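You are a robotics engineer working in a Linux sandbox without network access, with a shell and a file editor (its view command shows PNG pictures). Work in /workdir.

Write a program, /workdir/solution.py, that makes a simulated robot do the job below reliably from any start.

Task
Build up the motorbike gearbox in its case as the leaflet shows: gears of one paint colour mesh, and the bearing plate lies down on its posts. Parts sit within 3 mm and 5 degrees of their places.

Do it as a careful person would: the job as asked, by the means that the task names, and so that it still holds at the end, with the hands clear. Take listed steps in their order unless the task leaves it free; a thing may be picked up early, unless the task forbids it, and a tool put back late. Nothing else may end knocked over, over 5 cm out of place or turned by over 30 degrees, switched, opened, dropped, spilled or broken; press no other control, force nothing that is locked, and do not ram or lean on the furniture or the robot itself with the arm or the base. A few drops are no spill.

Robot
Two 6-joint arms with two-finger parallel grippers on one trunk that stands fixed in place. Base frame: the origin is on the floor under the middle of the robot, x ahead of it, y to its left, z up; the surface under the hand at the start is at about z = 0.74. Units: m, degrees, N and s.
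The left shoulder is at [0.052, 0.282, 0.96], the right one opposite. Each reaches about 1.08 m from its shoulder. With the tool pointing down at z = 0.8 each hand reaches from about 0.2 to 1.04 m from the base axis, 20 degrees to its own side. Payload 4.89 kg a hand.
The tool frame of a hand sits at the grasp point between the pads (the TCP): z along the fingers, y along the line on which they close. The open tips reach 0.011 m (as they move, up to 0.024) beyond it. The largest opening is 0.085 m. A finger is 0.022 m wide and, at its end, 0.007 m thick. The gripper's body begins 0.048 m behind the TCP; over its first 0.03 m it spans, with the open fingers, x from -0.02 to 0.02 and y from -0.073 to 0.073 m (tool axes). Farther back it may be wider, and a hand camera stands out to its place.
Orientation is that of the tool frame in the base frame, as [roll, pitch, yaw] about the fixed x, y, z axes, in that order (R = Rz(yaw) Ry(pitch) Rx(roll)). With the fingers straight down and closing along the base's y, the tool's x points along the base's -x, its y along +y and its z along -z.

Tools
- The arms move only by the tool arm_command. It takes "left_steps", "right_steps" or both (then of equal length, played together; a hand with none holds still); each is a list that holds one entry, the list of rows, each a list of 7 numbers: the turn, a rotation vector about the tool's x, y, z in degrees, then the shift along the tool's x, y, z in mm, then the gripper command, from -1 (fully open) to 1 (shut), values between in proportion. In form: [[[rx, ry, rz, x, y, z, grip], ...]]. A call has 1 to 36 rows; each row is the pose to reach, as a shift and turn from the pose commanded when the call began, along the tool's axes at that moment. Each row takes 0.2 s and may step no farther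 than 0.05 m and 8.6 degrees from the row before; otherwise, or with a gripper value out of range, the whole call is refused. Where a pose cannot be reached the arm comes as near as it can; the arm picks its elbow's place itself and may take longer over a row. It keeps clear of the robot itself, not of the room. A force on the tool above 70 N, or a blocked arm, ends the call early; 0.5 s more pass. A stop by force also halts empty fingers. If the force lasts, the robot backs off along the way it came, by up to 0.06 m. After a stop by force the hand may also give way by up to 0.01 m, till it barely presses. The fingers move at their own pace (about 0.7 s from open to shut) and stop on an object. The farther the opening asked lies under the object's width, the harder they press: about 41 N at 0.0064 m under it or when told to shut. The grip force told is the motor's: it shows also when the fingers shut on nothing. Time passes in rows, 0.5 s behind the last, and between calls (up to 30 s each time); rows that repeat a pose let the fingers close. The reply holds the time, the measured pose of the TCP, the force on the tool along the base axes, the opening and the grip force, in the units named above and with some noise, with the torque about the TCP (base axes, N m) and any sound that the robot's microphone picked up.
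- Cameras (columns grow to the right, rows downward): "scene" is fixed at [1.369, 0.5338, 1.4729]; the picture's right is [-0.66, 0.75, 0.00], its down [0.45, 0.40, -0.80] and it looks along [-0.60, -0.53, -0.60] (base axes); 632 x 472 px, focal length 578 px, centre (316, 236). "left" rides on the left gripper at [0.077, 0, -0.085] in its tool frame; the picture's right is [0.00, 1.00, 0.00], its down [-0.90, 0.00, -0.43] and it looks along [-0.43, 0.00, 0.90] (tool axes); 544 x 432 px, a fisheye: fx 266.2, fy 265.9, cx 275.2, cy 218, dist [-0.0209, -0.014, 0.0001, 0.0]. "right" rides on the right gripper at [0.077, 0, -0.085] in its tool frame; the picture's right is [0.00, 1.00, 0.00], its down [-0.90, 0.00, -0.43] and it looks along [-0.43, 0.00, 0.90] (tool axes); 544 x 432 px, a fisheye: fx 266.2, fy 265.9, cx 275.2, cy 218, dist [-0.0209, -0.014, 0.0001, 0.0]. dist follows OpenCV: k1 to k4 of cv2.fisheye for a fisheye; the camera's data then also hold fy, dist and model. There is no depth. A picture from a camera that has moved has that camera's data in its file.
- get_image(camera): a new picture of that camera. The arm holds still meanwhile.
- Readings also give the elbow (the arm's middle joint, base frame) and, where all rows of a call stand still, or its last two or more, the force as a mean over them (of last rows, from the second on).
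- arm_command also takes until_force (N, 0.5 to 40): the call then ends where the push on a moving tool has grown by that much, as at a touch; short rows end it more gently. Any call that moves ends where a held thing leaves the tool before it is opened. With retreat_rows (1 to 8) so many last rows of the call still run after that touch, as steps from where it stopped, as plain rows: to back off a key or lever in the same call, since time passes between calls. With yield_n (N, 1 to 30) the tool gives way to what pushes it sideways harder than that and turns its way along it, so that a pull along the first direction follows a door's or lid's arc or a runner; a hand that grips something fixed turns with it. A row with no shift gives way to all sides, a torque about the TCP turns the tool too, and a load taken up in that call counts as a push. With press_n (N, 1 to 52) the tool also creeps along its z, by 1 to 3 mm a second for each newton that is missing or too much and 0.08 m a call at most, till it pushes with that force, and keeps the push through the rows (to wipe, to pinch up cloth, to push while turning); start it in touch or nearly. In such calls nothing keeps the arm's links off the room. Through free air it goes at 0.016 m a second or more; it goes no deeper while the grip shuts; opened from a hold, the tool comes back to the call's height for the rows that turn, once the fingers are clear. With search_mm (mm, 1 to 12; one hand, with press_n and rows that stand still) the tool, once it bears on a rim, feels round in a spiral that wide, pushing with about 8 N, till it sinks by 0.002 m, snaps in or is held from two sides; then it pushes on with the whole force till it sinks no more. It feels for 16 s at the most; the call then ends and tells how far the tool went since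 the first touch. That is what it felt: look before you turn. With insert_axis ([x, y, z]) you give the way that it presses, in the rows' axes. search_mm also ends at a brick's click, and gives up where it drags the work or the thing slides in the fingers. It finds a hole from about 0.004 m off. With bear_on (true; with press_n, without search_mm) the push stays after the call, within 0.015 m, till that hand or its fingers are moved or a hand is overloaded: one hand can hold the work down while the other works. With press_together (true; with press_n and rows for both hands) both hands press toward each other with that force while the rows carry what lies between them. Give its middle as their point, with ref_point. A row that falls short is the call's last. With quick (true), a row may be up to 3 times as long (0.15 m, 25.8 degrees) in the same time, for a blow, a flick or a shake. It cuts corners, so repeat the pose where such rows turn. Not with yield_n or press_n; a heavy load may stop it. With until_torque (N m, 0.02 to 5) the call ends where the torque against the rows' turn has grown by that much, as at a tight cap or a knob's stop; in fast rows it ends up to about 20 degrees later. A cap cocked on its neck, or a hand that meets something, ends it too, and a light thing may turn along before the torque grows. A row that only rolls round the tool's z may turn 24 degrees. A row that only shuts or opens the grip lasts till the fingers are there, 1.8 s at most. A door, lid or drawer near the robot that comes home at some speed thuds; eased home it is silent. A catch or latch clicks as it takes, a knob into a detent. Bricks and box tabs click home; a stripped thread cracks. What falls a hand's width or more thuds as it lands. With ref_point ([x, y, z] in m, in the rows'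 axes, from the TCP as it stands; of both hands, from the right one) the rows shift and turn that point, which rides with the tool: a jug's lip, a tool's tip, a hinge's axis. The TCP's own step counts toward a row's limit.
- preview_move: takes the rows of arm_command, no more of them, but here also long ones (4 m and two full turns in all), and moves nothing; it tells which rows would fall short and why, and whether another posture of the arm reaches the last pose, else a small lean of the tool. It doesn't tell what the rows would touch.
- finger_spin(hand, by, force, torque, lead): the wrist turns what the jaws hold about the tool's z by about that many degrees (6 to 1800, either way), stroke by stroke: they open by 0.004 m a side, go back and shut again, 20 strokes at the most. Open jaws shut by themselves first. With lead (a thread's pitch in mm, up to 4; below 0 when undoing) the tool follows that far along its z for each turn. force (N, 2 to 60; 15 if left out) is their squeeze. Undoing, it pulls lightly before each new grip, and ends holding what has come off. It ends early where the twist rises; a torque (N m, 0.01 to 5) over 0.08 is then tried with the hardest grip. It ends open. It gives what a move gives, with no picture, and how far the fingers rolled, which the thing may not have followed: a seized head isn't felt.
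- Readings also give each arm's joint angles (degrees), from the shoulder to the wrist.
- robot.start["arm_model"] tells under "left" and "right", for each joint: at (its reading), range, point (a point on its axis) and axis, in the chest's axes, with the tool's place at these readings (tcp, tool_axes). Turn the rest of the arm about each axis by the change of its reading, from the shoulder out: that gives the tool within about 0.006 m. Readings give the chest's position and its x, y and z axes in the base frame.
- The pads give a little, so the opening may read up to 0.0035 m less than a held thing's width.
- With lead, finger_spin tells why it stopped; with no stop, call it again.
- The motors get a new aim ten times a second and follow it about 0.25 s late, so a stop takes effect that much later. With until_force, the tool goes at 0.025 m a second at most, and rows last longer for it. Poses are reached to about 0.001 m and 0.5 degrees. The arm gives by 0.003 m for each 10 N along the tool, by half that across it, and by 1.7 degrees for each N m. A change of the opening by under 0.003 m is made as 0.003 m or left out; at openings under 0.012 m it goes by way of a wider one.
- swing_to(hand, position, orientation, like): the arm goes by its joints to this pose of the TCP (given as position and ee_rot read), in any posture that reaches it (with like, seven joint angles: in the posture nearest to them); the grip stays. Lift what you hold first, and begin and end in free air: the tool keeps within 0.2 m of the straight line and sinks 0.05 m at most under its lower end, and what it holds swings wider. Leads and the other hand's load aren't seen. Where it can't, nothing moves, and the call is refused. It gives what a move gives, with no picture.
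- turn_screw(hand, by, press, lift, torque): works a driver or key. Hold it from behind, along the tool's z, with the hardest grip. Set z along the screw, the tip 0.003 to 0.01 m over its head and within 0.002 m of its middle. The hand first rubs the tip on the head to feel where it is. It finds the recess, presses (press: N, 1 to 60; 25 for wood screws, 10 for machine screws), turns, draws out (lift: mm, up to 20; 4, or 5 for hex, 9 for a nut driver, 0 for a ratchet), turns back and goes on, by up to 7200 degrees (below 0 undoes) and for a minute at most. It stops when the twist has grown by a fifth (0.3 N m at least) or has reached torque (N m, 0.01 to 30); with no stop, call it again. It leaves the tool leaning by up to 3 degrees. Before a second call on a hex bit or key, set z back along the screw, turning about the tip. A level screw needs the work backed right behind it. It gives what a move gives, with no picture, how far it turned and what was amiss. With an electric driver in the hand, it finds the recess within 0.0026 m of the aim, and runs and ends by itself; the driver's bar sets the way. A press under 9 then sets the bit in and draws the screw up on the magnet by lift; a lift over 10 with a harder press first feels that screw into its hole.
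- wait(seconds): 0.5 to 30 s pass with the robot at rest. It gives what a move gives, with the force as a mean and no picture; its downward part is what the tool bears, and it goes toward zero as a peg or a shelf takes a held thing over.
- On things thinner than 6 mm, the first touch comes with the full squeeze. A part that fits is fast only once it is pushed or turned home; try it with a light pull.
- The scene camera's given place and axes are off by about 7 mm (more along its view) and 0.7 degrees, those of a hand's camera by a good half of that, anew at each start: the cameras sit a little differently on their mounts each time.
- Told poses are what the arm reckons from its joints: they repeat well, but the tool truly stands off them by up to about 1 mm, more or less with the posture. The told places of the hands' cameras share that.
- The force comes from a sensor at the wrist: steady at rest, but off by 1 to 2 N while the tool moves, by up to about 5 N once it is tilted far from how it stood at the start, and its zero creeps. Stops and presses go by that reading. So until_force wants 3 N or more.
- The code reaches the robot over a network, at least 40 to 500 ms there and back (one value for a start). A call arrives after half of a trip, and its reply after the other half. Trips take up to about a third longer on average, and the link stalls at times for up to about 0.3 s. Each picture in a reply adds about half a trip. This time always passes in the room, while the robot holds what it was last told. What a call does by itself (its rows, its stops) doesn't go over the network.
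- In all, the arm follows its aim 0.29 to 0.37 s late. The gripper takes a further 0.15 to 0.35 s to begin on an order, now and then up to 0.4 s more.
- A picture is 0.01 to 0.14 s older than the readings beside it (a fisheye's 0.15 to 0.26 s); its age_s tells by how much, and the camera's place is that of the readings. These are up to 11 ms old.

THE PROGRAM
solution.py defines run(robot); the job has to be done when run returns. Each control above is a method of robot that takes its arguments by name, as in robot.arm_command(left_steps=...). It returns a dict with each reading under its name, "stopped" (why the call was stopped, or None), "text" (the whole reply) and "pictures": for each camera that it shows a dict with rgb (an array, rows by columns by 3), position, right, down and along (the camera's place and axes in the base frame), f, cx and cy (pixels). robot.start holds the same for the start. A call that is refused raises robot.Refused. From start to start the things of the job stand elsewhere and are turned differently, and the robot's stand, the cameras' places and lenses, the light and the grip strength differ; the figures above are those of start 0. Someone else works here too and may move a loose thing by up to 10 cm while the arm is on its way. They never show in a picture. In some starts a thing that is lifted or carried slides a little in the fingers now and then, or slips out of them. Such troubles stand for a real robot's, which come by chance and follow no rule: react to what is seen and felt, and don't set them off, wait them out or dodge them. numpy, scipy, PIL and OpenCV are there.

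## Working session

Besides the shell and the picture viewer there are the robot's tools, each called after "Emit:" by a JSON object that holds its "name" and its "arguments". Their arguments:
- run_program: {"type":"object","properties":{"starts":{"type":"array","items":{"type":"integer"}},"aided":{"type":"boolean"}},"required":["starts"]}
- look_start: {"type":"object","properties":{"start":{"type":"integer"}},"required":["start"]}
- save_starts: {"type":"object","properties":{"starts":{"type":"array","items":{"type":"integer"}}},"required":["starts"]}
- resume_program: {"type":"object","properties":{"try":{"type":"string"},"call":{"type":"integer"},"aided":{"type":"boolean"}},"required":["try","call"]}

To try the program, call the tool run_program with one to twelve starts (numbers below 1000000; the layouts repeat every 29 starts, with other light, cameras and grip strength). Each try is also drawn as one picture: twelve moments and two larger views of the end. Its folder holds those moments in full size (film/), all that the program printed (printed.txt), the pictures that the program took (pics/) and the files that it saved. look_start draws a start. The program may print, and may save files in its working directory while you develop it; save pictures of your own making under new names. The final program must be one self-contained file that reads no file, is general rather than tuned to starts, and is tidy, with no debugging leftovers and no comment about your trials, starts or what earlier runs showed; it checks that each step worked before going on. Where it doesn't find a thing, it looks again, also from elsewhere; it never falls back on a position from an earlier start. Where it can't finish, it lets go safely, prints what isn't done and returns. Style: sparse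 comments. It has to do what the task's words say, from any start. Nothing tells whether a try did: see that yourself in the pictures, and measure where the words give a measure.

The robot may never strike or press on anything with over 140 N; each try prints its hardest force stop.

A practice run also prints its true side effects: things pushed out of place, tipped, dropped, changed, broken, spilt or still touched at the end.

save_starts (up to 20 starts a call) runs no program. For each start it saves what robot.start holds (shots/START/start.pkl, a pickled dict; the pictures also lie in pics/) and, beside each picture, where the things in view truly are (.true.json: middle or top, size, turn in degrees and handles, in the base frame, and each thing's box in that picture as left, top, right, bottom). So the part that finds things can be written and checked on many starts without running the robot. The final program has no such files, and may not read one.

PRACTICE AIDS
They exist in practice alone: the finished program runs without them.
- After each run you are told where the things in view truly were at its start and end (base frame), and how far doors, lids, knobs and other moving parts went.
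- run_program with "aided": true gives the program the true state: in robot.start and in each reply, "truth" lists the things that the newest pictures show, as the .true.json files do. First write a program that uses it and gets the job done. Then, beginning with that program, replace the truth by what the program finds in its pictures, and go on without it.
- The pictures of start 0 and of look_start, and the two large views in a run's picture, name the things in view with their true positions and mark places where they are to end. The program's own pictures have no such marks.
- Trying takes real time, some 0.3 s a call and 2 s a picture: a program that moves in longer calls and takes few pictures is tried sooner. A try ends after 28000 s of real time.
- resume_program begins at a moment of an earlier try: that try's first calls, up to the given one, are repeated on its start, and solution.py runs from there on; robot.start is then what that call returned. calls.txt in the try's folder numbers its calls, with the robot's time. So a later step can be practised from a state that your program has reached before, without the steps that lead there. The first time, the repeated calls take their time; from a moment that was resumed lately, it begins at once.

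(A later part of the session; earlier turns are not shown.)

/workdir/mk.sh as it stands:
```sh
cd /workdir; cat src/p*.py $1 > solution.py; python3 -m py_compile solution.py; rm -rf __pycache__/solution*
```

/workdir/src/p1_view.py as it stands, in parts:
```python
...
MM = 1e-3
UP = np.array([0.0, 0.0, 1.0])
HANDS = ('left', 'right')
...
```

Emit:
{"name": "run_program", "arguments": {"starts": [8,4,12,18], "aided": true}}

```text
start 8: the program ran to its end; ended at 433 s after 211 calls; force stops 0; side effects: none; picture: runs/025_start8/film.png
truly, at the start (base frame, m): input shaft middle [0.711, -0.181, 0.795], turned -88.0 degrees; output shaft middle [0.656, -0.183, 0.795], turned -88.0 degrees; selector drum middle [0.544, 0.002, 0.755], turned -95.0 degrees; first input gear middle [0.421, 0.021, 0.746], turned 173.0 degrees; first output gear middle [0.359, 0.089, 0.746], turned -99.0 degrees; second input gear middle [0.511, -0.041, 0.746], turned 49.0 degrees; second output gear middle [0.591, 0.257, 0.746], turned 78.0 degrees; third input gear middle [0.896, 0.288, 0.746], turned 50.0 degrees; third output gear middle [0.581, 0.167, 0.746], turned -163.0 degrees; fourth input gear middle [0.737, 0.213, 0.746], turned 6.0 degrees; fourth output gear middle [0.76, -0.098, 0.746], turned 105.0 degrees; thrust collar middle [0.758, 0.127, 0.745], turned -122.0 degrees; case dowel middle [0.681, 0.123, 0.753], turned 67.0 degrees; thrust collar middle [0.764, -0.208, 0.745], turned 33.0 degrees; case dowel middle [0.754, -0.045, 0.753], turned 85.0 degrees; bearing plate middle [0.556, -0.317, 0.745], turned -47.0 degrees
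truly, at the end (base frame, m): input shaft middle [0.649, -0.008, 0.801], turned 11.0 degrees; output shaft middle [0.648, -0.049, 0.801], turned -89.0 degrees; selector drum middle [0.649, 0.039, 0.801], turned 33.0 degrees; first input gear middle [0.421, 0.021, 0.746], turned 173.0 degrees; first output gear middle [0.359, 0.089, 0.746], turned -99.0 degrees; second input gear middle [0.511, -0.041, 0.746], turned 49.0 degrees; second output gear middle [0.591, 0.257, 0.746], turned 78.0 degrees; third input gear middle [0.896, 0.288, 0.746], turned 50.0 degrees; third output gear middle [0.581, 0.167, 0.746], turned -163.0 degrees; fourth output gear middle [0.76, -0.098, 0.746], turned 105.0 degrees; thrust collar middle [0.758, 0.127, 0.745], turned -122.0 degrees; case dowel middle [0.648, -0.098, 0.837], turned 68.0 degrees; thrust collar middle [0.764, -0.208, 0.745], turned 33.0 degrees; case dowel middle [0.65, 0.07, 0.837], turned 83.0 degrees; bearing plate middle [0.649, -0.014, 0.841], turned -91.0 degrees; mailer leaflet middle [0.525, -0.746, 0.873], turned 89.0 degrees
#180 Trying again: the fingers met something on their way to the bearing plate.
#211 Not fitted: white output gear, white input gear, yellow output gear, yellow input gear, red output gear, red input gear, blue input gear, blue output gear, thrust collar, thrust collar.

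start 4: the program ran to its end; ended at 471 s after 221 calls; force stops 0; side effects: none; picture: runs/025_start4/film.png
truly, at the start (base frame, m): input shaft middle [0.867, -0.127, 0.795], turned -84.0 degrees; output shaft middle [0.813, -0.133, 0.795], turned -84.0 degrees; selector drum middle [0.891, 0.061, 0.755], turned -93.0 degrees; first input gear middle [0.695, 0.247, 0.746], turned 126.0 degrees; first output gear middle [0.831, 0.272, 0.746], turned 127.0 degrees; second input gear middle [0.893, 0.125, 0.746], turned 74.0 degrees; second output gear middle [0.806, 0.169, 0.746], turned 107.0 degrees; third input gear middle [0.604, 0.138, 0.746], turned -12.0 degrees; third output gear middle [0.633, 0.043, 0.746], turned 69.0 degrees; fourth input gear middle [0.528, 0.192, 0.746], turned 167.0 degrees; fourth output gear middle [0.698, 0.183, 0.746], turned 21.0 degrees; thrust collar middle [0.886, -0.057, 0.745], turned 77.0 degrees; case dowel middle [0.545, 0.002, 0.753], turned -156.0 degrees; thrust collar middle [0.658, -0.051, 0.745], turned 59.0 degrees; case dowel middle [0.951, -0.186, 0.753], turned -137.0 degrees; bearing plate middle [0.71, -0.25, 0.745], turned -141.0 degrees
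truly, at the end (base frame, m): input shaft middle [0.77, 0.029, 0.801], turned -167.0 degrees; output shaft middle [0.774, -0.012, 0.801], turned -87.0 degrees; selector drum middle [0.765, 0.075, 0.801], turned -163.0 degrees; first input gear middle [0.695, 0.247, 0.746], turned 126.0 degrees; first output gear middle [0.831, 0.272, 0.746], turned 127.0 degrees; second input gear middle [0.893, 0.125, 0.746], turned 74.0 degrees; second output gear middle [0.806, 0.169, 0.746], turned 107.0 degrees; third input gear middle [0.604, 0.138, 0.746], turned -12.0 degrees; third output gear middle [0.633, 0.043, 0.746], turned 69.0 degrees; fourth input gear middle [0.528, 0.192, 0.746], turned 167.0 degrees; fourth output gear middle [0.698, 0.183, 0.746], turned 21.0 degrees; thrust collar middle [0.886, -0.057, 0.745], turned 77.0 degrees; case dowel middle [0.761, 0.107, 0.837], turned -160.0 degrees; thrust collar middle [0.658, -0.051, 0.745], turned 59.0 degrees; case dowel middle [0.78, -0.06, 0.837], turned -71.0 degrees; bearing plate middle [0.771, 0.023, 0.841], turned -84.0 degrees
#221 Not fitted: white output gear, white input gear, yellow output gear, yellow input gear, red output gear, red input gear, blue input gear, blue output gear, thrust collar, thrust collar.

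start 12: the program ran to its end; ended at 467 s after 236 calls; force stops 0; side effects: none; picture: runs/025_start12/film.png
truly, at the start (base frame, m): input shaft middle [0.639, 0.075, 0.795], turned 85.0 degrees; output shaft middle [0.694, 0.071, 0.795], turned 85.0 degrees; selector drum middle [0.931, 0.092, 0.789], turned -15.0 degrees; first input gear middle [0.868, -0.263, 0.746], turned -100.0 degrees; first output gear middle [0.924, -0.453, 0.746], turned -106.0 degrees; second input gear middle [0.958, -0.184, 0.746], turned -29.0 degrees; second output gear middle [0.589, -0.002, 0.746], turned -48.0 degrees; third input gear middle [0.703, -0.368, 0.746], turned 142.0 degrees; third output gear middle [0.581, -0.271, 0.746], turned 96.0 degrees; fourth input gear middle [0.855, -0.033, 0.746], turned 95.0 degrees; fourth output gear middle [0.56, -0.127, 0.746], turned -27.0 degrees; thrust collar middle [0.834, -0.306, 0.745], turned 175.0 degrees; case dowel middle [0.92, -0.078, 0.753], turned 75.0 degrees; thrust collar middle [0.694, -0.276, 0.745], turned 31.0 degrees; case dowel middle [0.664, -0.095, 0.759], turned 56.0 degrees; bearing plate middle [0.731, 0.154, 0.745], turned 166.0 degrees
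truly, at the end (base frame, m): input shaft middle [0.721, -0.118, 0.801], turned 172.0 degrees; output shaft middle [0.724, -0.077, 0.801], turned 82.0 degrees; selector drum middle [0.719, -0.164, 0.801], turned -105.0 degrees; first input gear middle [0.868, -0.263, 0.746], turned -100.0 degrees; first output gear middle [0.924, -0.453, 0.746], turned -106.0 degrees; second input gear middle [0.958, -0.184, 0.746], turned -29.0 degrees; second output gear middle [0.589, -0.002, 0.746], turned -48.0 degrees; third input gear middle [0.703, -0.368, 0.746], turned 142.0 degrees; third output gear middle [0.581, -0.271, 0.746], turned 96.0 degrees; fourth input gear middle [0.855, -0.033, 0.746], turned 95.0 degrees; fourth output gear middle [0.56, -0.127, 0.746], turned -27.0 degrees; thrust collar middle [0.834, -0.306, 0.745], turned 175.0 degrees; thrust collar middle [0.694, -0.276, 0.745], turned 31.0 degrees; case dowel middle [0.727, -0.028, 0.837], turned 143.0 degrees; bearing plate middle [0.722, -0.111, 0.841], turned 87.0 degrees; hub leaflet middle [0.4, -0.68, 0.873], turned 87.0 degrees
#236 Not fitted: white output gear, white input gear, yellow output gear, yellow input gear, red output gear, red input gear, blue input gear, blue output gear, thrust collar, thrust collar.

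start 18: the program ran to its end; ended at 480 s after 237 calls; force stops 0; side effects: none; picture: runs/025_start18/film.png
truly, at the start (base frame, m): input shaft middle [0.693, 0.106, 0.795], turned 87.0 degrees; output shaft middle [0.748, 0.103, 0.795], turned 87.0 degrees; selector drum middle [0.663, -0.009, 0.789], turned 71.0 degrees; first input gear middle [0.904, -0.361, 0.746], turned 3.0 degrees; first output gear middle [0.874, -0.225, 0.746], turned -2.0 degrees; second input gear middle [0.917, 0.009, 0.746], turned 80.0 degrees; second output gear middle [0.667, -0.085, 0.746], turned -50.0 degrees; third input gear middle [0.774, -0.31, 0.746], turned -80.0 degrees; third output gear middle [0.998, -0.052, 0.746], turned 56.0 degrees; fourth input gear middle [0.732, -0.245, 0.746], turned -98.0 degrees; fourth output gear middle [0.953, -0.224, 0.746], turned -106.0 degrees; thrust collar middle [0.881, 0.24, 0.745], turned -2.0 degrees; case dowel middle [0.872, -0.074, 0.745], turned 92.0 degrees; thrust collar middle [0.928, -0.132, 0.745], turned 59.0 degrees; case dowel middle [0.681, -0.169, 0.753], turned -13.0 degrees; bearing plate middle [0.703, 0.274, 0.745], turned 113.0 degrees
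truly, at the end (base frame, m): input shaft middle [0.788, -0.074, 0.801], turned -131.0 degrees; output shaft middle [0.787, -0.033, 0.801], turned 89.0 degrees; selector drum middle [0.789, -0.12, 0.801], turned 73.0 degrees; first input gear middle [0.904, -0.361, 0.746], turned 3.0 degrees; first output gear middle [0.874, -0.225, 0.746], turned -2.0 degrees; second input gear middle [0.917, 0.009, 0.746], turned 80.0 degrees; second output gear middle [0.667, -0.085, 0.746], turned -50.0 degrees; third input gear middle [0.774, -0.31, 0.746], turned -80.0 degrees; third output gear middle [0.998, -0.052, 0.746], turned 56.0 degrees; fourth input gear middle [0.732, -0.245, 0.746], turned -98.0 degrees; fourth output gear middle [0.953, -0.224, 0.746], turned -106.0 degrees; thrust collar middle [0.881, 0.24, 0.745], turned -2.0 degrees; case dowel middle [0.786, 0.016, 0.837], turned 152.0 degrees; thrust collar middle [0.928, -0.132, 0.745], turned 59.0 degrees; bearing plate middle [0.788, -0.067, 0.841], turned 91.0 degrees; hub leaflet middle [0.516, -0.662, 0.873], turned 92.0 degrees
#237 Not fitted: white output gear, white input gear, yellow output gear, yellow input gear, red output gear, red input gear, blue input gear, blue output gear, thrust collar, thrust collar.
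```

```bash
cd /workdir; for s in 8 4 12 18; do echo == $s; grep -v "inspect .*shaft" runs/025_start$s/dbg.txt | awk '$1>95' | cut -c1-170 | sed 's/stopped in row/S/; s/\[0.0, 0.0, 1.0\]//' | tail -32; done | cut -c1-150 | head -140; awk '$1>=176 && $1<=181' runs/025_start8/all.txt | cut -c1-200
```

```text
== 8
97 210s   lowered [ 0.1 -0.4  0.1 -0.2 -0. ]
103 218s   felt -0.1
108 228s inspect case dowel 0.86 [754.3 -45.4 753. ]  true[-0.3  0.4 -0. ] tilt 0 yaw 85.0
113 237s   took right [754.3 -45.4 780.2 -90.    0. ] gap 10.1 hold [ 0.8 -0.  27.5]
115 239s   slide [0. 0. 0.] true[-0.5  0.6  0.7] tilt 1 yaw 83.0
118 252s     {'press_n': 40, 'search_mm': 4} [650.2  69.4 860.7] [-2.4, -2.3, 2.8] 0.0101 S 10 (right hand): it sank and bears again, or is held from 
118 252s   lowered [-0.1 -0.4 -3.8  0.3 -0.1]
124 262s     {'press_n': 50} [650.7  70.5 874.1] [-9.0, -7.0, 49.1] 0.0 
127 265s   felt -0.2
133 278s inspect case dowel 0.83 [681.  123.2 753. ]  true[-0.  -0.2 -0. ] tilt 0 yaw 67.0
138 287s   took right [681.  123.2 780.2 -90.    0. ] gap 10.1 hold [ 0.2  0.  27.1]
140 291s   slide [0. 0. 0.] true[ 0.2  0.1 -0.2] tilt 1 yaw 67.0
143 304s     {'press_n': 40, 'search_mm': 4} [647.4 -99.2 864.6] [0.9, 0.2, -1.6] 0.0101 S 10 (right hand): it sank and bears again, or is held from t
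143 304s   lowered [-0.3 -1.6  0.5  0.3 -1.5]
149 314s     {'press_n': 50} [648.9 -96.3 874.1] [-8.2, -3.5, 50.0] 0.0 
151 317s   felt -0.2
157 330s inspect selector drum 0.65 [544.    2.3 754.8] [-1.0, 0.09, 0.0] true[-0.  -0.3  0.2] tilt 90 yaw -95.0
162 342s   took right [526.1   4.  768.3 174.7 -50. ] gap 29.2 hold [ 0.9 -0.  22.6]
165 352s   slide [0. 0. 0.] true[ 0.4  0.4 -3.2] tilt 0 yaw 33.0
167 358s   lowered [-0.2 -0.5  3.1  0.1  0. ]
173 368s   felt 0.1
176 373s inspect bearing plate 1.00 [ 556.  -316.9  745. ] [0.69, -0.73, -0.0] true[-0.  -0.1 -0. ] tilt 0 yaw -47.0
180 380s !! Trying again: the fingers met something on their way to the bearing plate.
183 383s inspect bearing plate 0.00 [ 556.  -316.9  745. ] [0.69, -0.73, -0.0] true[-51.   -3.1  -0. ] tilt 0 yaw -47.0
191 398s inspect bearing plate 1.00 [ 504.3 -320.3  745. ] [0.68, -0.73, -0.0] true[ 0.7  0.3 -0. ] tilt 0 yaw -47.0
196 408s   took right [ 504.3 -320.3  765.   133.1    0. ] gap 40.0 hold [-0.4 -0.  19.9]
198 411s   slide [-0.   0.9  0. ] true[ 0.4 -0.2 -0.3] tilt 0 yaw -91.0
200 414s   lowered [ 0.5 -0.6  0.5 -0.1 -0. ]
210 429s   felt 0.5
211 433s !! Not fitted: white output gear, white input gear, yellow output gear, yellow input gear, red output gear, red input gear, blue input gear, 
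211 433s end; real 342 s, cpu 35
== 4
99 226s   lowered [0.1 0.1 0.1 0.  0.1]
105 235s   felt -0.5
110 245s inspect case dowel 0.78 [545.    2.3 753. ]  true[ 0.  -0.3 -0. ] tilt 0 yaw -156.0
115 254s   took right [545.    2.3 780.2 -80.    0. ] gap 9.9 hold [ 0.1  0.  27.4]
117 257s   slide [0. 0. 0.] true[ 0.4 -0.6  0.1] tilt 2 yaw -160.0
120 270s     {'press_n': 40, 'search_mm': 4} [761.2 106.8 860.2] [-3.3, -1.2, 3.8] 0.0099 S 10 (right hand): it sank and bears again, or is held from 
121 271s   lowered [-0.2 -0.3 -4.2 -0.1 -0.1]
127 282s     {'press_n': 50} [761.3 107.7 873.7] [-8.7, -3.8, 49.6] 0.0 
130 285s   felt -0.6
135 294s inspect case dowel 0.73 [ 950.5 -185.7  753. ]  true[ 0.5 -0.3 -0. ] tilt 0 yaw -137.0
140 304s   took right [ 945.4 -188.7  780.2 -150.     0. ] gap 9.9 hold [ 6.2 -0.  26.6]
142 307s   slide [0. 0. 0.] true[ 0.3  0.6 -1.2] tilt 1 yaw -71.0
145 320s     {'press_n': 40, 'search_mm': 4} [780.8 -66.6 860.2] [-4.0, 0.4, 3.6] 0.0097 S 10 (right hand): it sank and bears again, or is held from t
146 321s   lowered [ 0.1 -0.7 -3.4  0.3 -1.3]
152 331s     {'press_n': 50} [780.1 -59.9 873.6] [-11.2, -4.5, 48.9] 0.0 
155 335s   felt -0.7
160 348s inspect selector drum 0.62 [890.5  61.4 754.8] [1.0, -0.06, 0.0] true[ 0.5 -0.4  0.2] tilt 90 yaw -93.0
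165 358s   took left [897.5  61.  768.3  -3.3  -0. ] gap 29.2 hold [ 7.4  0.  13.8]
169 368s   set down [888.7  30.3 819.3 105.3   0.1]
174 377s inspect selector drum 0.72 [891.   24.3 754.8] [-0.26, 0.96, 0.0] true[-0.  -0.3  0.2] tilt 90 yaw 15.0
179 388s   took left [886.3  41.6 768.3 105.3 -50. ] gap 29.2 hold [ 0.6  0.  22.5]
182 396s   slide [0. 0. 0.] true[-0.2  0.9 -1. ] tilt 0 yaw -162.0
187 407s   lowered [-0.5 -0.3  0.6 -0.4  0.3]
193 417s   felt -0.5
197 427s inspect bearing plate 1.00 [ 709.4 -250.   745. ] [-0.77, -0.64, -0.0] true[ 0.6 -0.  -0. ] tilt 0 yaw -141.0
202 437s   took right [ 709.4 -250.   765.    39.5    0. ] gap 40.0 hold [-0.1  0.  19.9]
204 442s   slide [-0.3  0.8  0. ] true[ 0.7 -0.5  0.1] tilt 1 yaw -83.0
209 448s   lowered [-0.1 -0.8  0.5 -0.2  0.3]
220 466s   felt -0.1
221 471s !! Not fitted: white output gear, white input gear, yellow output gear, yellow input gear, red output gear, red input gear, blue input gear, 
221 471s end; real 377 s, cpu 33
== 12
109 236s inspect case dowel 0.74 [921.2 -78.3 753. ]  true[-1.2  0.3 -0. ] tilt 0 yaw 75.0
114 245s   took right [920.1 -78.7 780.7  20.   15. ] gap 9.9 hold [ 5.6  0.  27.4]
119 252s   set down [ 833.6 -117.1  809.7   30.1   15.3]
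124 261s inspect case dowel 0.81 [ 841.3 -112.5  753. ]  true[-0.3  0.5  0. ] tilt 0 yaw 85.0
129 270s   took right [ 841.3 -112.5  780.2   30.     0. ] gap 9.9 hold [-0.   0.  27.2]
131 273s   slide [0. 0. 0.] true[-0.5  0.   0.2] tilt 2 yaw 141.0
136 288s     {'press_n': 40, 'search_mm': 4} [ 717.3 -195.3  860.5] [-2.9, 1.1, 4.7] 0.0097 S 10 (right hand): it sank and bears again, or is held fro
137 289s   lowered [ 0.5  0.8 -3.7  0.1 -0.1]
143 299s     {'press_n': 50} [ 717.3 -195.7  873.9] [-10.5, -1.4, 49.8] 0.0 
146 302s   felt -0.4
151 312s inspect case dowel 0.57 [665.1 -95.6 759. ]  true[-1.1  0.6 -0. ] tilt 0 yaw 56.0
156 322s   took right [660.3 -95.6 786.7   0.  -15. ] gap 9.7 hold [-11.7  -0.   25.5]
161 329s   set down [604.6 -82.4 809.4   0.1 -14.8]
166 338s inspect case dowel 0.81 [600.7 -82.6 753. ]  true[-0.7  0.6  0. ] tilt 0 yaw 57.0
171 347s   took right [600.7 -82.6 780.2   0.    0. ] gap 9.7 hold [ 0.5 -0.  26.3]
173 351s   slide [0. 0. 0.] true[ 0.5 -0.5  0.4] tilt 1 yaw 143.0
179 362s     {'press_n': 40, 'search_mm': 4} [727.4 -26.7 860.4] [-4.2, 2.2, 2.8] 0.0097 S 10 (right hand): it sank and bears again, or is held from t
180 364s   lowered [ 0.5  1.2 -2.8 -0.2 -1. ]
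186 374s     {'press_n': 50} [726.9 -28.5 873.9] [-12.0, -6.6, 50.9] 0.0 
189 377s   felt -0.4
195 392s inspect selector drum 0.71 [930.5  91.2 789. ]  true[ 0.5  0.8 -0. ] tilt 0 yaw -15.0
200 401s   took left [930.2  91.2 831.6  -0.    5. ] gap 29.5 hold [ 4.   0.  42.4]
202 406s   slide [0. 0. 0.] true[ 1.3  0.2 -2.3] tilt 0 yaw -106.0
207 416s   lowered [-0.3  0.5  2.4  0.4  0.2]
213 425s   felt -1.0
216 430s inspect bearing plate 1.00 [730.5 153.9 745. ] [-0.97, 0.24, -0.0] true[ 0.5  0.1 -0. ] tilt 0 yaw 166.0
221 440s   took left [730.5 153.9 765.  -13.9   0. ] gap 40.0 hold [-0.   0.  20.3]
223 444s   slide [ 0.1 -0.5  0. ] true[1.1 1.1 0.6] tilt 0 yaw 87.0
225 447s   lowered [-0.   0.2  0.   0.   0.3]
235 462s   felt -0.8
236 467s !! Not fitted: white output gear, white input gear, yellow output gear, yellow input gear, red output gear, red input gear, blue input gear, 
236 467s end; real 376 s, cpu 36
== 18
108 231s   slide [0. 0. 0.] true[-0.4  0.2  0.3] tilt 0 yaw 89.0
113 240s   lowered [ 0.1  0.1 -0.3  0.2  0.2]
119 249s   felt 0.1
124 259s inspect case dowel 0.86 [ 681.2 -169.3  753. ]  true[-0.2  0.3 -0. ] tilt 0 yaw -13.0
129 268s   took right [ 681.2 -169.3  780.2   90.     0. ] gap 9.9 hold [ 0.2  0.  27. ]
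131 270s   slide [0. 0. 0.] true[-0.5 -0.3 -0.1] tilt 1 yaw -12.0
137 285s     {'press_n': 40, 'search_mm': 4} [ 790.5 -151.3  860.5] [-4.8, 0.3, 1.5] 0.0099 S 10 (right hand): it sank and bears again, or is held fro
138 286s   lowered [ 0.4  0.5 -3.4 -0.1 -0.1]
144 296s     {'press_n': 50} [ 790.3 -151.6  874.1] [-12.0, -4.2, 49.8] 0.0 
147 300s   felt -0.2
152 311s inspect case dowel 0.83 [ 787.4 -219.   745. ] [0.25, -0.97, 0.0] true[-0.4  1.   0. ] tilt 90 yaw 15.0
157 322s   took right [ 792.6 -238.8  764.4  -75.3  -55. ] gap 9.5 hold [-4.4  0.  28.1]
162 334s   set down [ 777.7 -253.9  798.2   74.9   35.2]
168 347s inspect case dowel 0.87 [ 786.9 -217.7  753. ]  true[0.1 0.7 0. ] tilt 0 yaw 132.0
173 356s   took right [ 786.9 -217.7  780.2   70.     0. ] gap 9.9 hold [ 0.6  0.  27.4]
175 360s   slide [0. 0. 0.] true[-0.2  0.8 -0.5] tilt 0 yaw 153.0
181 375s     {'press_n': 40, 'search_mm': 4} [786.   16.3 860.6] [-0.6, -0.5, 3.4] 0.0099 S 10 (right hand): it sank and bears again, or is held from 
181 375s   lowered [ 0.5 -0.2 -3.8 -0.   0.1]
187 385s     {'press_n': 50} [785.4  16.1 874.2] [-10.2, -6.0, 49.1] 0.0 
190 388s   felt -0.1
195 397s inspect selector drum 0.59 [663.   -9.9 789. ]  true[ 0.   0.9 -0. ] tilt 0 yaw 71.0
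200 407s   took right [663.   -9.9 831.5  90.    0. ] gap 29.9 hold [ 0.6  0.  42.6]
202 410s   slide [0. 0. 0.] true[0.4 0.8 0.1] tilt 1 yaw 72.0
206 418s   lowered [ 0.4 -0.2  0.   0.3 -0. ]
212 427s   felt 0.1
215 434s inspect bearing plate 1.00 [702.9 273.3 745. ] [-0.39, 0.92, -0.0] true[ 0.1  0.7 -0. ] tilt 0 yaw 113.0
220 444s   took left [702.9 273.3 765.  -67.4   0. ] gap 40.1 hold [ 0.3 -0.  19.9]
222 448s   slide [-0.4 -0.3  0. ] true[ 0.3  0.4 -0.1] tilt 0 yaw 91.0
224 450s   lowered [-0.1  0.2  0.4 -0.2  0.1]
236 476s   felt 0.3
237 480s !! Not fitted: white output gear, white input gear, yellow output gear, yellow input gear, red output gear, red input gear, blue input gear, 
237 480s end; real 365 s, cpu 33
177 r 3 [ 0.3  0.  -0.4 -1.4  0.7 41.4 -1. ] -> [ 556.1 -317.1  803.3] [-179.8, -0.2, 133.3] [0.2, -0.2, 1.1] 0.0853 
178 r 1 [ 0.   0.   0.   0.   0.   0.  -0.2] -> [ 556.1 -317.1  803.3] [-179.8, -0.2, 133.3] [0.6, -0.2, 1.4] 0.0518 
179 r 9 [-0.2 -0.2  0.1  0.1  0.2 38.3 -0.2] until_force=5.0 -> [ 556.4 -316.8  770.4] [-179.7, -0.1, 133.3] [0.1, 0.2, 1.9] 0.0518 stopped in row 9 (right hand): the force on the tool changed by as m
180 r 2 [ -0.3   0.   -0.   -0.   -0.1 -20.   -0.2] -> [ 556.4 -316.7  790.2] [179.8, 0.0, 133.3] [0.4, 0.1, 0.3] 0.0518 
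181 r 3 [  0.2  -0.    0.1   0.1  -0.2 -54.8  -0.2] -> [ 555.8 -316.8  845.3] [179.8, 0.0, 133.3] [0.8, -0.1, -0.6] 0.0518 
```

```bash
cd /workdir && sh mk.sh src/x_dbg.py
```

```text
(no output)
```

Emit:
{"name": "run_program", "arguments": {"starts": [29,31,32,34,36,39,40,45,50,52,54,57], "aided": true}}

```text
start 29: the program ran to its end; ended at 1116 s after 515 calls; force stops 0; side effects: none; picture: runs/026_start29/film.png
truly, at the start (base frame, m): input shaft middle [0.61, 0.133, 0.795], turned 82.0 degrees; output shaft middle [0.664, 0.125, 0.795], turned 82.0 degrees; selector drum middle [0.921, 0.174, 0.789], turned -124.0 degrees; first input gear middle [0.545, -0.251, 0.746], turned -178.0 degrees; first output gear middle [0.925, -0.138, 0.746], turned 167.0 degrees; second input gear middle [0.697, -0.306, 0.746], turned 141.0 degrees; second output gear middle [0.588, -0.017, 0.746], turned -135.0 degrees; third input gear middle [0.476, -0.354, 0.746], turned -78.0 degrees; third output gear middle [0.58, -0.141, 0.746], turned 57.0 degrees; fourth input gear middle [0.879, 0.022, 0.746], turned 153.0 degrees; fourth output gear middle [0.754, -0.227, 0.746], turned 151.0 degrees; thrust collar middle [0.777, -0.027, 0.745], turned -24.0 degrees; case dowel middle [0.865, -0.056, 0.753], turned 180.0 degrees; thrust collar middle [0.802, -0.087, 0.745], turned -178.0 degrees; case dowel middle [0.784, -0.142, 0.753], turned -119.0 degrees; bearing plate middle [0.782, 0.272, 0.745], turned 20.0 degrees
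truly, at the end (base frame, m): input shaft middle [0.69, -0.074, 0.801], turned 165.0 degrees; output shaft middle [0.693, -0.033, 0.801], turned 78.0 degrees; selector drum middle [0.686, -0.12, 0.801], turned -39.0 degrees; first input gear middle [0.69, -0.074, 0.783], turned 175.0 degrees; first output gear middle [0.693, -0.033, 0.783], turned -138.0 degrees; second input gear middle [0.69, -0.074, 0.794], turned 134.0 degrees; second output gear middle [0.693, -0.033, 0.795], turned 160.0 degrees; third input gear middle [0.69, -0.074, 0.806], turned 8.0 degrees; third output gear middle [0.693, -0.033, 0.806], turned 122.0 degrees; fourth input gear middle [0.69, -0.075, 0.818], turned 148.0 degrees; fourth output gear middle [0.693, -0.033, 0.818], turned 115.0 degrees; thrust collar middle [0.693, -0.033, 0.829], turned -118.0 degrees; case dowel middle [0.684, -0.152, 0.837], turned -125.0 degrees; bearing plate middle [0.69, -0.068, 0.841], turned 86.0 degrees; hub leaflet middle [0.36, -0.632, 0.873], turned 86.0 degrees; blue mailer middle [0.463, 0.584, 0.741], turned -94.0 degrees
#169 Trying again: the fingers met something on their way to the yellow output gear.
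#278 Trying again: the red input gear is not home: the fingers felt +6 mm.
#318 Trying again: the blue input gear slipped out of the fingers.
#352 Trying again: the blue output gear slipped out of the fingers.
#515 The gearbox is built up.

start 31: the program ran to its end; ended at 1397 s after 582 calls; force stops 0; side effects: none; picture: runs/026_start31/film.png
truly, at the start (base frame, m): input shaft middle [0.691, 0.037, 0.795], turned 88.0 degrees; output shaft middle [0.746, 0.034, 0.795], turned 88.0 degrees; selector drum middle [0.924, -0.06, 0.789], turned -129.0 degrees; first input gear middle [0.954, -0.215, 0.746], turned -31.0 degrees; first output gear middle [0.727, -0.42, 0.746], turned -5.0 degrees; second input gear middle [0.765, -0.327, 0.746], turned -162.0 degrees; second output gear middle [0.632, -0.407, 0.746], turned 71.0 degrees; third input gear middle [0.673, -0.335, 0.746], turned -117.0 degrees; third output gear middle [0.907, -0.438, 0.746], turned -128.0 degrees; fourth input gear middle [0.655, -0.15, 0.746], turned 143.0 degrees; fourth output gear middle [0.653, -0.244, 0.746], turned 119.0 degrees; thrust collar middle [0.899, -0.255, 0.745], turned -134.0 degrees; case dowel middle [0.71, -0.142, 0.753], turned -58.0 degrees; thrust collar middle [0.719, -0.272, 0.745], turned -17.0 degrees; case dowel middle [0.657, -0.081, 0.753], turned -11.0 degrees; bearing plate middle [0.823, 0.174, 0.745], turned 152.0 degrees
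truly, at the end (base frame, m): input shaft middle [0.789, -0.16, 0.801], turned -6.0 degrees; output shaft middle [0.791, -0.119, 0.801], turned 87.0 degrees; selector drum middle [0.786, -0.206, 0.801], turned -92.0 degrees; first input gear middle [0.789, -0.16, 0.783], turned 19.0 degrees; first output gear middle [0.791, -0.119, 0.783], turned -11.0 degrees; second input gear middle [0.789, -0.16, 0.794], turned -167.0 degrees; second output gear middle [0.791, -0.119, 0.795], turned 152.0 degrees; third input gear middle [0.789, -0.16, 0.806], turned -120.0 degrees; third output gear middle [0.791, -0.119, 0.806], turned -128.0 degrees; fourth input gear middle [0.789, -0.16, 0.818], turned 160.0 degrees; fourth output gear middle [0.791, -0.119, 0.818], turned 116.0 degrees; thrust collar middle [0.789, -0.16, 0.829], turned -130.0 degrees; case dowel middle [0.794, -0.07, 0.837], turned 29.0 degrees; thrust collar middle [0.791, -0.119, 0.829], turned 16.0 degrees; case dowel middle [0.784, -0.238, 0.837], turned -15.0 degrees; bearing plate middle [0.771, 0.057, 0.766], turned 147.0 degrees
#114 the white output gear slipped out of the fingers over its place
#411 Trying again: the bearing plate slipped out of the fingers.
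#580 Stopped: the bearing plate was not found.
#582 Not fitted: bearing plate.

start 32: the program ran to its end; ended at 1062 s after 450 calls; force stops 0; side effects: none; picture: runs/026_start32/film.png
truly, at the start (base frame, m): input shaft middle [0.639, 0.077, 0.795], turned 87.0 degrees; output shaft middle [0.694, 0.074, 0.795], turned 87.0 degrees; selector drum middle [0.865, -0.112, 0.789], turned -57.0 degrees; first input gear middle [0.896, -0.01, 0.746], turned 55.0 degrees; first output gear middle [0.796, -0.335, 0.746], turned 13.0 degrees; second input gear middle [0.94, -0.356, 0.746], turned -129.0 degrees; second output gear middle [0.566, -0.236, 0.746], turned -12.0 degrees; third input gear middle [0.67, -0.331, 0.746], turned -74.0 degrees; third output gear middle [0.618, -0.146, 0.746], turned -94.0 degrees; fourth input gear middle [0.462, -0.336, 0.746], turned 78.0 degrees; fourth output gear middle [0.867, -0.248, 0.746], turned 88.0 degrees; thrust collar middle [0.742, -0.222, 0.745], turned 113.0 degrees; case dowel middle [0.641, -0.063, 0.753], turned -49.0 degrees; thrust collar middle [1.02, 0.09, 0.745], turned -19.0 degrees; case dowel middle [0.955, -0.258, 0.753], turned 122.0 degrees; bearing plate middle [0.793, 0.205, 0.745], turned -137.0 degrees
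truly, at the end (base frame, m): input shaft middle [0.743, -0.1, 0.801], turned 20.0 degrees; output shaft middle [0.748, -0.059, 0.801], turned 91.0 degrees; selector drum middle [0.738, -0.145, 0.801], turned -54.0 degrees; first input gear middle [0.743, -0.1, 0.783], turned 113.0 degrees; first output gear middle [0.748, -0.059, 0.783], turned 17.0 degrees; second input gear middle [0.743, -0.099, 0.794], turned -51.0 degrees; second output gear middle [0.748, -0.059, 0.795], turned 24.0 degrees; third input gear middle [0.743, -0.1, 0.806], turned -111.0 degrees; third output gear middle [0.747, -0.059, 0.806], turned -61.0 degrees; fourth input gear middle [0.743, -0.1, 0.818], turned 21.0 degrees; fourth output gear middle [0.748, -0.059, 0.818], turned 91.0 degrees; case dowel middle [0.753, -0.01, 0.837], turned 174.0 degrees; bearing plate middle [0.743, -0.093, 0.841], turned 83.0 degrees; hub leaflet middle [0.389, -0.642, 0.873], turned 83.0 degrees; blue mailer front wall middle [0.46, 0.578, 0.741], turned to 0.0 degrees (shut 90.0, open 0.0); blue mailer right front ear middle [0.448, 0.463, 0.741], turned to -0.0 degrees (shut 90.0, open 0.0)
truly, parts that move: blue mailer front wall turns from 90 (shut) to 0 (open) degrees: 0 at the start, 0 to 0 on the way, 0 at the end; blue mailer right front ear turns from 90 (shut) to 0 (open) degrees: -0 at the start, -0 to -0 on the way, -0 at the end
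#450 The gearbox is built up.

start 34: the program ran to its end; ended at 1108 s after 493 calls; force stops 0; side effects: none; picture: runs/026_start34/film.png
truly, at the start (base frame, m): input shaft middle [0.718, 0.231, 0.795], turned 83.0 degrees; output shaft middle [0.773, 0.224, 0.795], turned 83.0 degrees; selector drum middle [0.623, 0.227, 0.789], turned 144.0 degrees; first input gear middle [0.605, 0.006, 0.746], turned -39.0 degrees; first output gear middle [0.676, -0.123, 0.746], turned 168.0 degrees; second input gear middle [0.918, 0.019, 0.746], turned -72.0 degrees; second output gear middle [0.771, -0.213, 0.746], turned 161.0 degrees; third input gear middle [0.596, -0.251, 0.746], turned -116.0 degrees; third output gear middle [0.994, -0.022, 0.746], turned 101.0 degrees; fourth input gear middle [0.889, -0.082, 0.746], turned -110.0 degrees; fourth output gear middle [1.017, -0.168, 0.746], turned -166.0 degrees; thrust collar middle [0.973, 0.191, 0.745], turned -96.0 degrees; case dowel middle [0.708, -0.038, 0.759], turned -110.0 degrees; thrust collar middle [0.792, -0.09, 0.745], turned -54.0 degrees; case dowel middle [0.713, 0.113, 0.759], turned 63.0 degrees; bearing plate middle [0.927, 0.349, 0.745], turned 172.0 degrees
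truly, at the end (base frame, m): output shaft middle [0.772, 0.086, 0.801], turned 84.0 degrees; selector drum middle [0.773, -0.001, 0.801], turned 144.0 degrees; first input gear middle [0.772, 0.045, 0.783], turned -149.0 degrees; first output gear middle [0.772, 0.086, 0.783], turned 168.0 degrees; second input gear middle [0.772, 0.045, 0.794], turned 49.0 degrees; second output gear middle [0.773, 0.086, 0.795], turned -135.0 degrees; third input gear middle [0.773, 0.045, 0.806], turned -26.0 degrees; third output gear middle [0.772, 0.086, 0.806], turned 170.0 degrees; fourth input gear middle [0.772, 0.045, 0.818], turned -17.0 degrees; fourth output gear middle [0.772, 0.086, 0.818], turned -95.0 degrees; case dowel middle [0.772, 0.135, 0.837], turned 152.0 degrees; bearing plate middle [0.773, 0.051, 0.841], turned 90.0 degrees; hub leaflet middle [0.487, -0.537, 0.873], turned 90.0 degrees; blue mailer right front ear middle [0.412, 0.568, 0.741], turned to -0.0 degrees (shut 90.0, open 0.0); blue mailer right outer wall middle [0.496, 0.561, 0.741], turned to -0.0 degrees (shut 90.0, open 0.0); blue mailer right wall top middle [0.496, 0.529, 0.741], turned to 0.0 degrees (shut 90.0, open 0.0)
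truly, parts that move: blue mailer right front ear turns from 90 (shut) to 0 (open) degrees: -0 at the start, -0 to -0 on the way, -0 at the end; blue mailer right outer wall turns from 90 (shut) to 0 (open) degrees: -0 at the start, -0 to -0 on the way, -0 at the end; blue mailer right wall top turns from 90 (shut) to 0 (open) degrees: 0 at the start, 0 to 0 on the way, 0 at the end
#493 The gearbox is built up.

start 36: the program ran to its end; ended at 1116 s after 489 calls; force stops 0; side effects: none; picture: runs/026_start36/film.png
truly, at the start (base frame, m): input shaft middle [0.69, 0.158, 0.795], turned 89.0 degrees; output shaft middle [0.745, 0.157, 0.795], turned 89.0 degrees; selector drum middle [0.907, 0.046, 0.789], turned 39.0 degrees; first input gear middle [0.645, 0.044, 0.746], turned -10.0 degrees; first output gear middle [1.044, -0.254, 0.746], turned -134.0 degrees; second input gear middle [0.887, -0.208, 0.746], turned -91.0 degrees; second output gear middle [0.647, -0.201, 0.746], turned -3.0 degrees; third input gear middle [0.815, -0.204, 0.746], turned -130.0 degrees; third output gear middle [1.008, -0.102, 0.746], turned -29.0 degrees; fourth input gear middle [0.789, -0.284, 0.746], turned -39.0 degrees; fourth output gear middle [0.576, -0.331, 0.746], turned 34.0 degrees; thrust collar middle [0.933, 0.1, 0.745], turned -62.0 degrees; case dowel middle [0.882, -0.073, 0.753], turned 37.0 degrees; thrust collar middle [0.671, -0.127, 0.745], turned 44.0 degrees; case dowel middle [0.934, -0.093, 0.753], turned -33.0 degrees; bearing plate middle [0.717, 0.28, 0.745], turned 20.0 degrees
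truly, at the end (base frame, m): output shaft middle [0.778, 0.022, 0.801], turned 89.0 degrees; selector drum middle [0.777, -0.065, 0.801], turned -33.0 degrees; first input gear middle [0.777, -0.019, 0.783], turned -12.0 degrees; first output gear middle [0.778, 0.022, 0.783], turned -50.0 degrees; second input gear middle [0.777, -0.019, 0.794], turned -92.0 degrees; second output gear middle [0.778, 0.022, 0.795], turned -4.0 degrees; third input gear middle [0.778, -0.019, 0.806], turned -132.0 degrees; third output gear middle [0.778, 0.022, 0.806], turned 38.0 degrees; fourth input gear middle [0.778, -0.019, 0.818], turned -40.0 degrees; fourth output gear middle [0.778, 0.022, 0.818], turned 123.0 degrees; case dowel middle [0.779, 0.071, 0.837], turned -16.0 degrees; bearing plate middle [0.777, -0.013, 0.841], turned 89.0 degrees; hub leaflet middle [0.478, -0.594, 0.873], turned 89.0 degrees; blue mailer right front ear middle [0.429, 0.512, 0.741], turned to -0.0 degrees (shut 90.0, open 0.0); blue mailer front wall middle [0.43, 0.627, 0.741], turned to 0.0 degrees (shut 90.0, open 0.0); blue mailer right outer wall middle [0.513, 0.503, 0.741], turned to -0.0 degrees (shut 90.0, open 0.0)
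truly, parts that move: blue mailer right front ear turns from 90 (shut) to 0 (open) degrees: -0 at the start, -0 to -0 on the way, -0 at the end; blue mailer front wall turns from 90 (shut) to 0 (open) degrees: 0 at the start, 0 to 0 on the way, 0 at the end; blue mailer right outer wall turns from 90 (shut) to 0 (open) degrees: -0 at the start, -0 to -0 on the way, -0 at the end
#489 The gearbox is built up.

start 39: the simulator could not run this start; take another

start 40: the simulator could not run this start; take another

start 45: the simulator could not run this start; take another

start 50: the program ran to its end; ended at 1479 s after 634 calls; force stops 0; side effects: none; picture: runs/026_start50/film.png
truly, at the start (base frame, m): input shaft middle [0.746, 0.018, 0.795], turned 86.0 degrees; output shaft middle [0.801, 0.014, 0.795], turned 86.0 degrees; selector drum middle [0.932, -0.155, 0.789], turned -60.0 degrees; first input gear middle [0.912, -0.276, 0.746], turned -90.0 degrees; first output gear middle [0.731, -0.389, 0.746], turned 65.0 degrees; second input gear middle [0.924, -0.42, 0.746], turned 29.0 degrees; second output gear middle [0.591, -0.446, 0.746], turned 54.0 degrees; third input gear middle [0.634, -0.178, 0.746], turned 162.0 degrees; third output gear middle [1.012, -0.33, 0.746], turned 54.0 degrees; fourth input gear middle [0.681, -0.253, 0.746], turned 26.0 degrees; fourth output gear middle [0.878, -0.346, 0.746], turned 170.0 degrees; thrust collar middle [0.766, -0.319, 0.745], turned -119.0 degrees; case dowel middle [0.907, 0.117, 0.753], turned -62.0 degrees; thrust collar middle [0.712, -0.098, 0.745], turned -11.0 degrees; case dowel middle [1.05, -0.03, 0.753], turned -4.0 degrees; bearing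 plate middle [0.782, 0.205, 0.745], turned 179.0 degrees
truly, at the end (base frame, m): input shaft middle [0.793, -0.158, 0.801], turned 174.0 degrees; output shaft middle [0.794, -0.117, 0.801], turned 83.0 degrees; selector drum middle [0.932, -0.155, 0.789], turned -60.0 degrees; first input gear middle [0.793, -0.158, 0.783], turned -93.0 degrees; first output gear middle [0.794, -0.116, 0.783], turned 42.0 degrees; second input gear middle [0.793, -0.157, 0.794], turned 26.0 degrees; second output gear middle [0.794, -0.117, 0.795], turned 142.0 degrees; third input gear middle [0.793, -0.158, 0.806], turned 122.0 degrees; third output gear middle [0.794, -0.117, 0.806], turned 146.0 degrees; fourth input gear middle [0.793, -0.158, 0.818], turned 73.0 degrees; fourth output gear middle [0.794, -0.116, 0.818], turned 168.0 degrees; thrust collar middle [0.794, -0.116, 0.829], turned -122.0 degrees; case dowel middle [0.907, 0.117, 0.753], turned -62.0 degrees; thrust collar middle [0.793, -0.158, 0.829], turned 77.0 degrees; case dowel middle [1.05, -0.03, 0.753], turned -4.0 degrees; bearing plate middle [0.782, 0.205, 0.745], turned 179.0 degrees
#249 Trying again: the red input gear slipped out of the fingers.
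#369 Trying again: the case dowel could not be taken where it was.
#381 Trying again: the case dowel could not be taken where it was.
#470 Trying again: the fingers did not close on the case dowel.
#495 Trying again: the fingers did not close on the case dowel.
#509 Trying again: the fingers did not close on the case dowel.
#527 Trying again: the fingers did not close on the case dowel.
#541 Trying again: the fingers did not close on the case dowel.
#562 Trying again: the fingers did not close on the case dowel.
#587 Trying again: the fingers did not close on the case dowel.
#601 Trying again: the fingers did not close on the case dowel.
#619 Trying again: the fingers did not close on the case dowel.
#633 Trying again: the fingers did not close on the case dowel.
#633 Stopped: too many tries with the case dowel.
#634 Not fitted: case dowel, case dowel, selector drum, bearing plate.

start 52: the simulator could not run this start; take another

start 54: the program ran to its end; ended at 652 s after 326 calls; force stops 0; side effects: none; picture: runs/026_start54/film.png
truly, at the start (base frame, m): input shaft middle [0.775, 0.079, 0.795], turned 92.0 degrees; output shaft middle [0.83, 0.081, 0.795], turned 92.0 degrees; selector drum middle [0.785, 0.154, 0.789], turned -118.0 degrees; first input gear middle [0.795, -0.229, 0.746], turned -28.0 degrees; first output gear middle [0.742, -0.306, 0.746], turned -149.0 degrees; second input gear middle [0.935, -0.104, 0.746], turned 135.0 degrees; second output gear middle [0.619, -0.198, 0.746], turned 101.0 degrees; third input gear middle [0.649, 0.002, 0.746], turned -119.0 degrees; third output gear middle [0.965, 0.004, 0.746], turned 79.0 degrees; fourth input gear middle [0.886, -0.342, 0.746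], turned 150.0 degrees; fourth output gear middle [0.862, -0.248, 0.746], turned -160.0 degrees; thrust collar middle [0.989, 0.151, 0.745], turned -48.0 degrees; case dowel middle [0.679, -0.112, 0.753], turned -96.0 degrees; thrust collar middle [0.642, 0.132, 0.745], turned 79.0 degrees; case dowel middle [0.706, 0.186, 0.753], turned 174.0 degrees; bearing plate middle [0.887, 0.253, 0.745], turned 75.0 degrees
truly, at the end (base frame, m): input shaft middle [0.782, -0.084, 0.801], turned -180.0 degrees; output shaft middle [0.783, -0.043, 0.801], turned 90.0 degrees; selector drum middle [0.785, 0.154, 0.789], turned -118.0 degrees; first input gear middle [0.782, -0.084, 0.783], turned -31.0 degrees; first output gear middle [0.783, -0.043, 0.783], turned -62.0 degrees; second input gear middle [0.902, -0.109, 0.746], turned 121.0 degrees; second output gear middle [0.783, -0.043, 0.795], turned 39.0 degrees; third input gear middle [0.649, 0.002, 0.746], turned -119.0 degrees; third output gear middle [0.965, 0.004, 0.746], turned 79.0 degrees; fourth input gear middle [0.886, -0.342, 0.746], turned 150.0 degrees; fourth output gear middle [0.862, -0.248, 0.746], turned -160.0 degrees; thrust collar middle [0.989, 0.151, 0.745], turned -48.0 degrees; case dowel middle [0.679, -0.112, 0.753], turned -96.0 degrees; thrust collar middle [0.642, 0.132, 0.745], turned 79.0 degrees; case dowel middle [0.706, 0.186, 0.753], turned 174.0 degrees; bearing plate middle [0.887, 0.253, 0.745], turned 75.0 degrees
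#182 Trying again: the yellow input gear slipped out of the fingers.
#319 Stopped: too many tries with the yellow input gear.
#326 Not fitted: yellow input gear, red output gear, red input gear, blue input gear, blue output gear, thrust collar, thrust collar, case dowel, case dowel, selector drum, bearing plate.

start 57: the simulator could not run this start; take another
```

```bash
cd /workdir; ls -d runs/026*; ls runs/026_start39 2>/dev/null; tail -n1 runs/026*/dbg.txt; free -m; df -h /workdir | tail -1; awk '$1>=160' runs/026_start54/dbg.txt | cut -c1-150 | head -32
```

```text
runs/026_start29
runs/026_start31
runs/026_start32
runs/026_start34
runs/026_start36
runs/026_start39
runs/026_start40
runs/026_start45
runs/026_start50
runs/026_start52
runs/026_start54
runs/026_start57
all.txt
dbg.txt
pics
printed.txt
solution.py
==> runs/026_start29/dbg.txt <==
515 1116s end; real 1555 s, cpu 80

==> runs/026_start31/dbg.txt <==
582 1397s end; real 1663 s, cpu 97

==> runs/026_start32/dbg.txt <==
450 1062s end; real 1471 s, cpu 80

==> runs/026_start34/dbg.txt <==
493 1108s end; real 1495 s, cpu 81

==> runs/026_start36/dbg.txt <==
489 1116s end; real 1505 s, cpu 81

==> runs/026_start39/dbg.txt <==

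==> runs/026_start40/dbg.txt <==

==> runs/026_start45/dbg.txt <==

==> runs/026_start50/dbg.txt <==
634 1479s end; real 1672 s, cpu 100

==> runs/026_start52/dbg.txt <==

==> runs/026_start54/dbg.txt <==
326 652s end; real 1182 s, cpu 85

==> runs/026_start57/dbg.txt <==
               total        used        free      shared  buff/cache   available
Mem:            3984         357        3378          13         473        3627
Swap:              0           0           0
/dev/vda        252G  3.1G   79G   4% /
160 350s   slide [-0.  0.  0.] true[-0.   0.2 -0.1] tilt 0 yaw 39.0
165 359s   lowered [ 0.1  0.4  0.5 -0.1 -0.2]
174 375s   felt -0.2
177 381s inspect yellow input gear 0.70 [ 935.4 -104.4  746. ] [0.0, 0.0, 1.0] true[-0.4  0.4 -0. ] tilt 0 yaw 135.0
182 392s     {} [ 930.  -106.7  805.3] [0.1, 0.4, 0.0] 0.0 stopped in row 6 (right hand): the held thing left the tool; the commanded pose is now the 
182 392s !! Trying again: the yellow input gear slipped out of the fingers.
194 421s inspect yellow input gear 0.70 [925.  -94.2 746. ] [0.0, 0.0, 1.0] true[ 0.   0.2 -0. ] tilt 0 yaw 134.0
199 431s   took right [924.5 -94.6 766.9  40.   10. ] gap 33.7 hold [ 2.9 -0.  20.6]
203 437s   set down [ 897.6 -113.   795.1   44.8   10. ]
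206 441s inspect yellow input gear 0.82 [ 902.6 -109.1  746. ] [0.0, 0.0, 1.0] true[-0.6  0.1  0. ] tilt 0 yaw 139.0
211 451s   took right [ 902.4 -109.2  766.7   40.     5. ] gap 33.1 hold [ 1.4 -0.  20.4]
215 458s   set down [ 899.9 -109.9  795.4   44.8    5. ]
218 462s inspect yellow input gear 0.82 [ 902.2 -108.4  746. ] [0.0, 0.0, 1.0] true[-0.2  0.4  0. ] tilt 0 yaw 144.0
223 472s   took right [ 902.  -108.6  766.7   40.     5. ] gap 33.7 hold [ 1.2 -0.  20.6]
227 478s   set down [ 899.8 -111.1  795.4   45.     5. ]
230 482s inspect yellow input gear 0.70 [ 901.6 -109.3  746. ] [0.0, 0.0, 1.0] true[-0.6  0.3  0. ] tilt 0 yaw 149.0
235 493s   took right [ 901.4 -109.5  766.7   50.     5. ] gap 33.1 hold [ 1.9 -0.  20.4]
239 500s   set down [ 900.3 -109.9  795.1   45.     5. ]
242 504s inspect yellow input gear 0.82 [ 901.9 -108.9  746. ] [0.0, 0.0, 1.0] true[-0.9  0.9  0. ] tilt 0 yaw 144.0
247 514s   took right [ 901.7 -109.1  766.7   50.     5. ] gap 33.7 hold [ 1.2 -0.  20.5]
251 520s   set down [ 900.3 -111.1  795.2   45.2    5.1]
254 524s inspect yellow input gear 0.82 [ 902.2 -108.9  746. ] [0.0, 0.0, 1.0] true[-0.2 -0.1  0. ] tilt 0 yaw 139.0
259 534s   took right [ 902.  -109.1  766.7   50.     5. ] gap 33.7 hold [ 1.5 -0.  20.7]
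263 541s   set down [ 900.1 -110.4  795.    44.9    4.7]
266 544s inspect yellow input gear 0.82 [ 901.8 -109.   746. ] [0.0, 0.0, 1.0] true[ 0.2 -0.   0. ] tilt 0 yaw 134.0
271 555s   took right [ 901.6 -109.2  766.7   40.     5. ] gap 33.7 hold [ 1.5 -0.  20.9]
275 562s   set down [ 900.2 -110.9  795.2   45.2    4.8]
278 565s inspect yellow input gear 0.82 [ 902.6 -109.2  746. ] [0.0, 0.0, 1.0] true[-0.6  0.2  0. ] tilt 0 yaw 140.0
283 575s   took right [ 902.4 -109.4  766.7   50.     5. ] gap 33.7 hold [ 1.5 -0.  20.5]
287 582s   set down [ 900.8 -110.8  795.    45.2    5.3]
290 585s inspect yellow input gear 0.82 [ 902.6 -108.4  746. ] [0.0, 0.0, 1.0] true[-0.6  0.4  0. ] tilt 0 yaw 135.0
295 596s   took right [ 902.5 -108.7  766.7   50.     5. ] gap 33.7 hold [ 0.8  0.  20.1]
```

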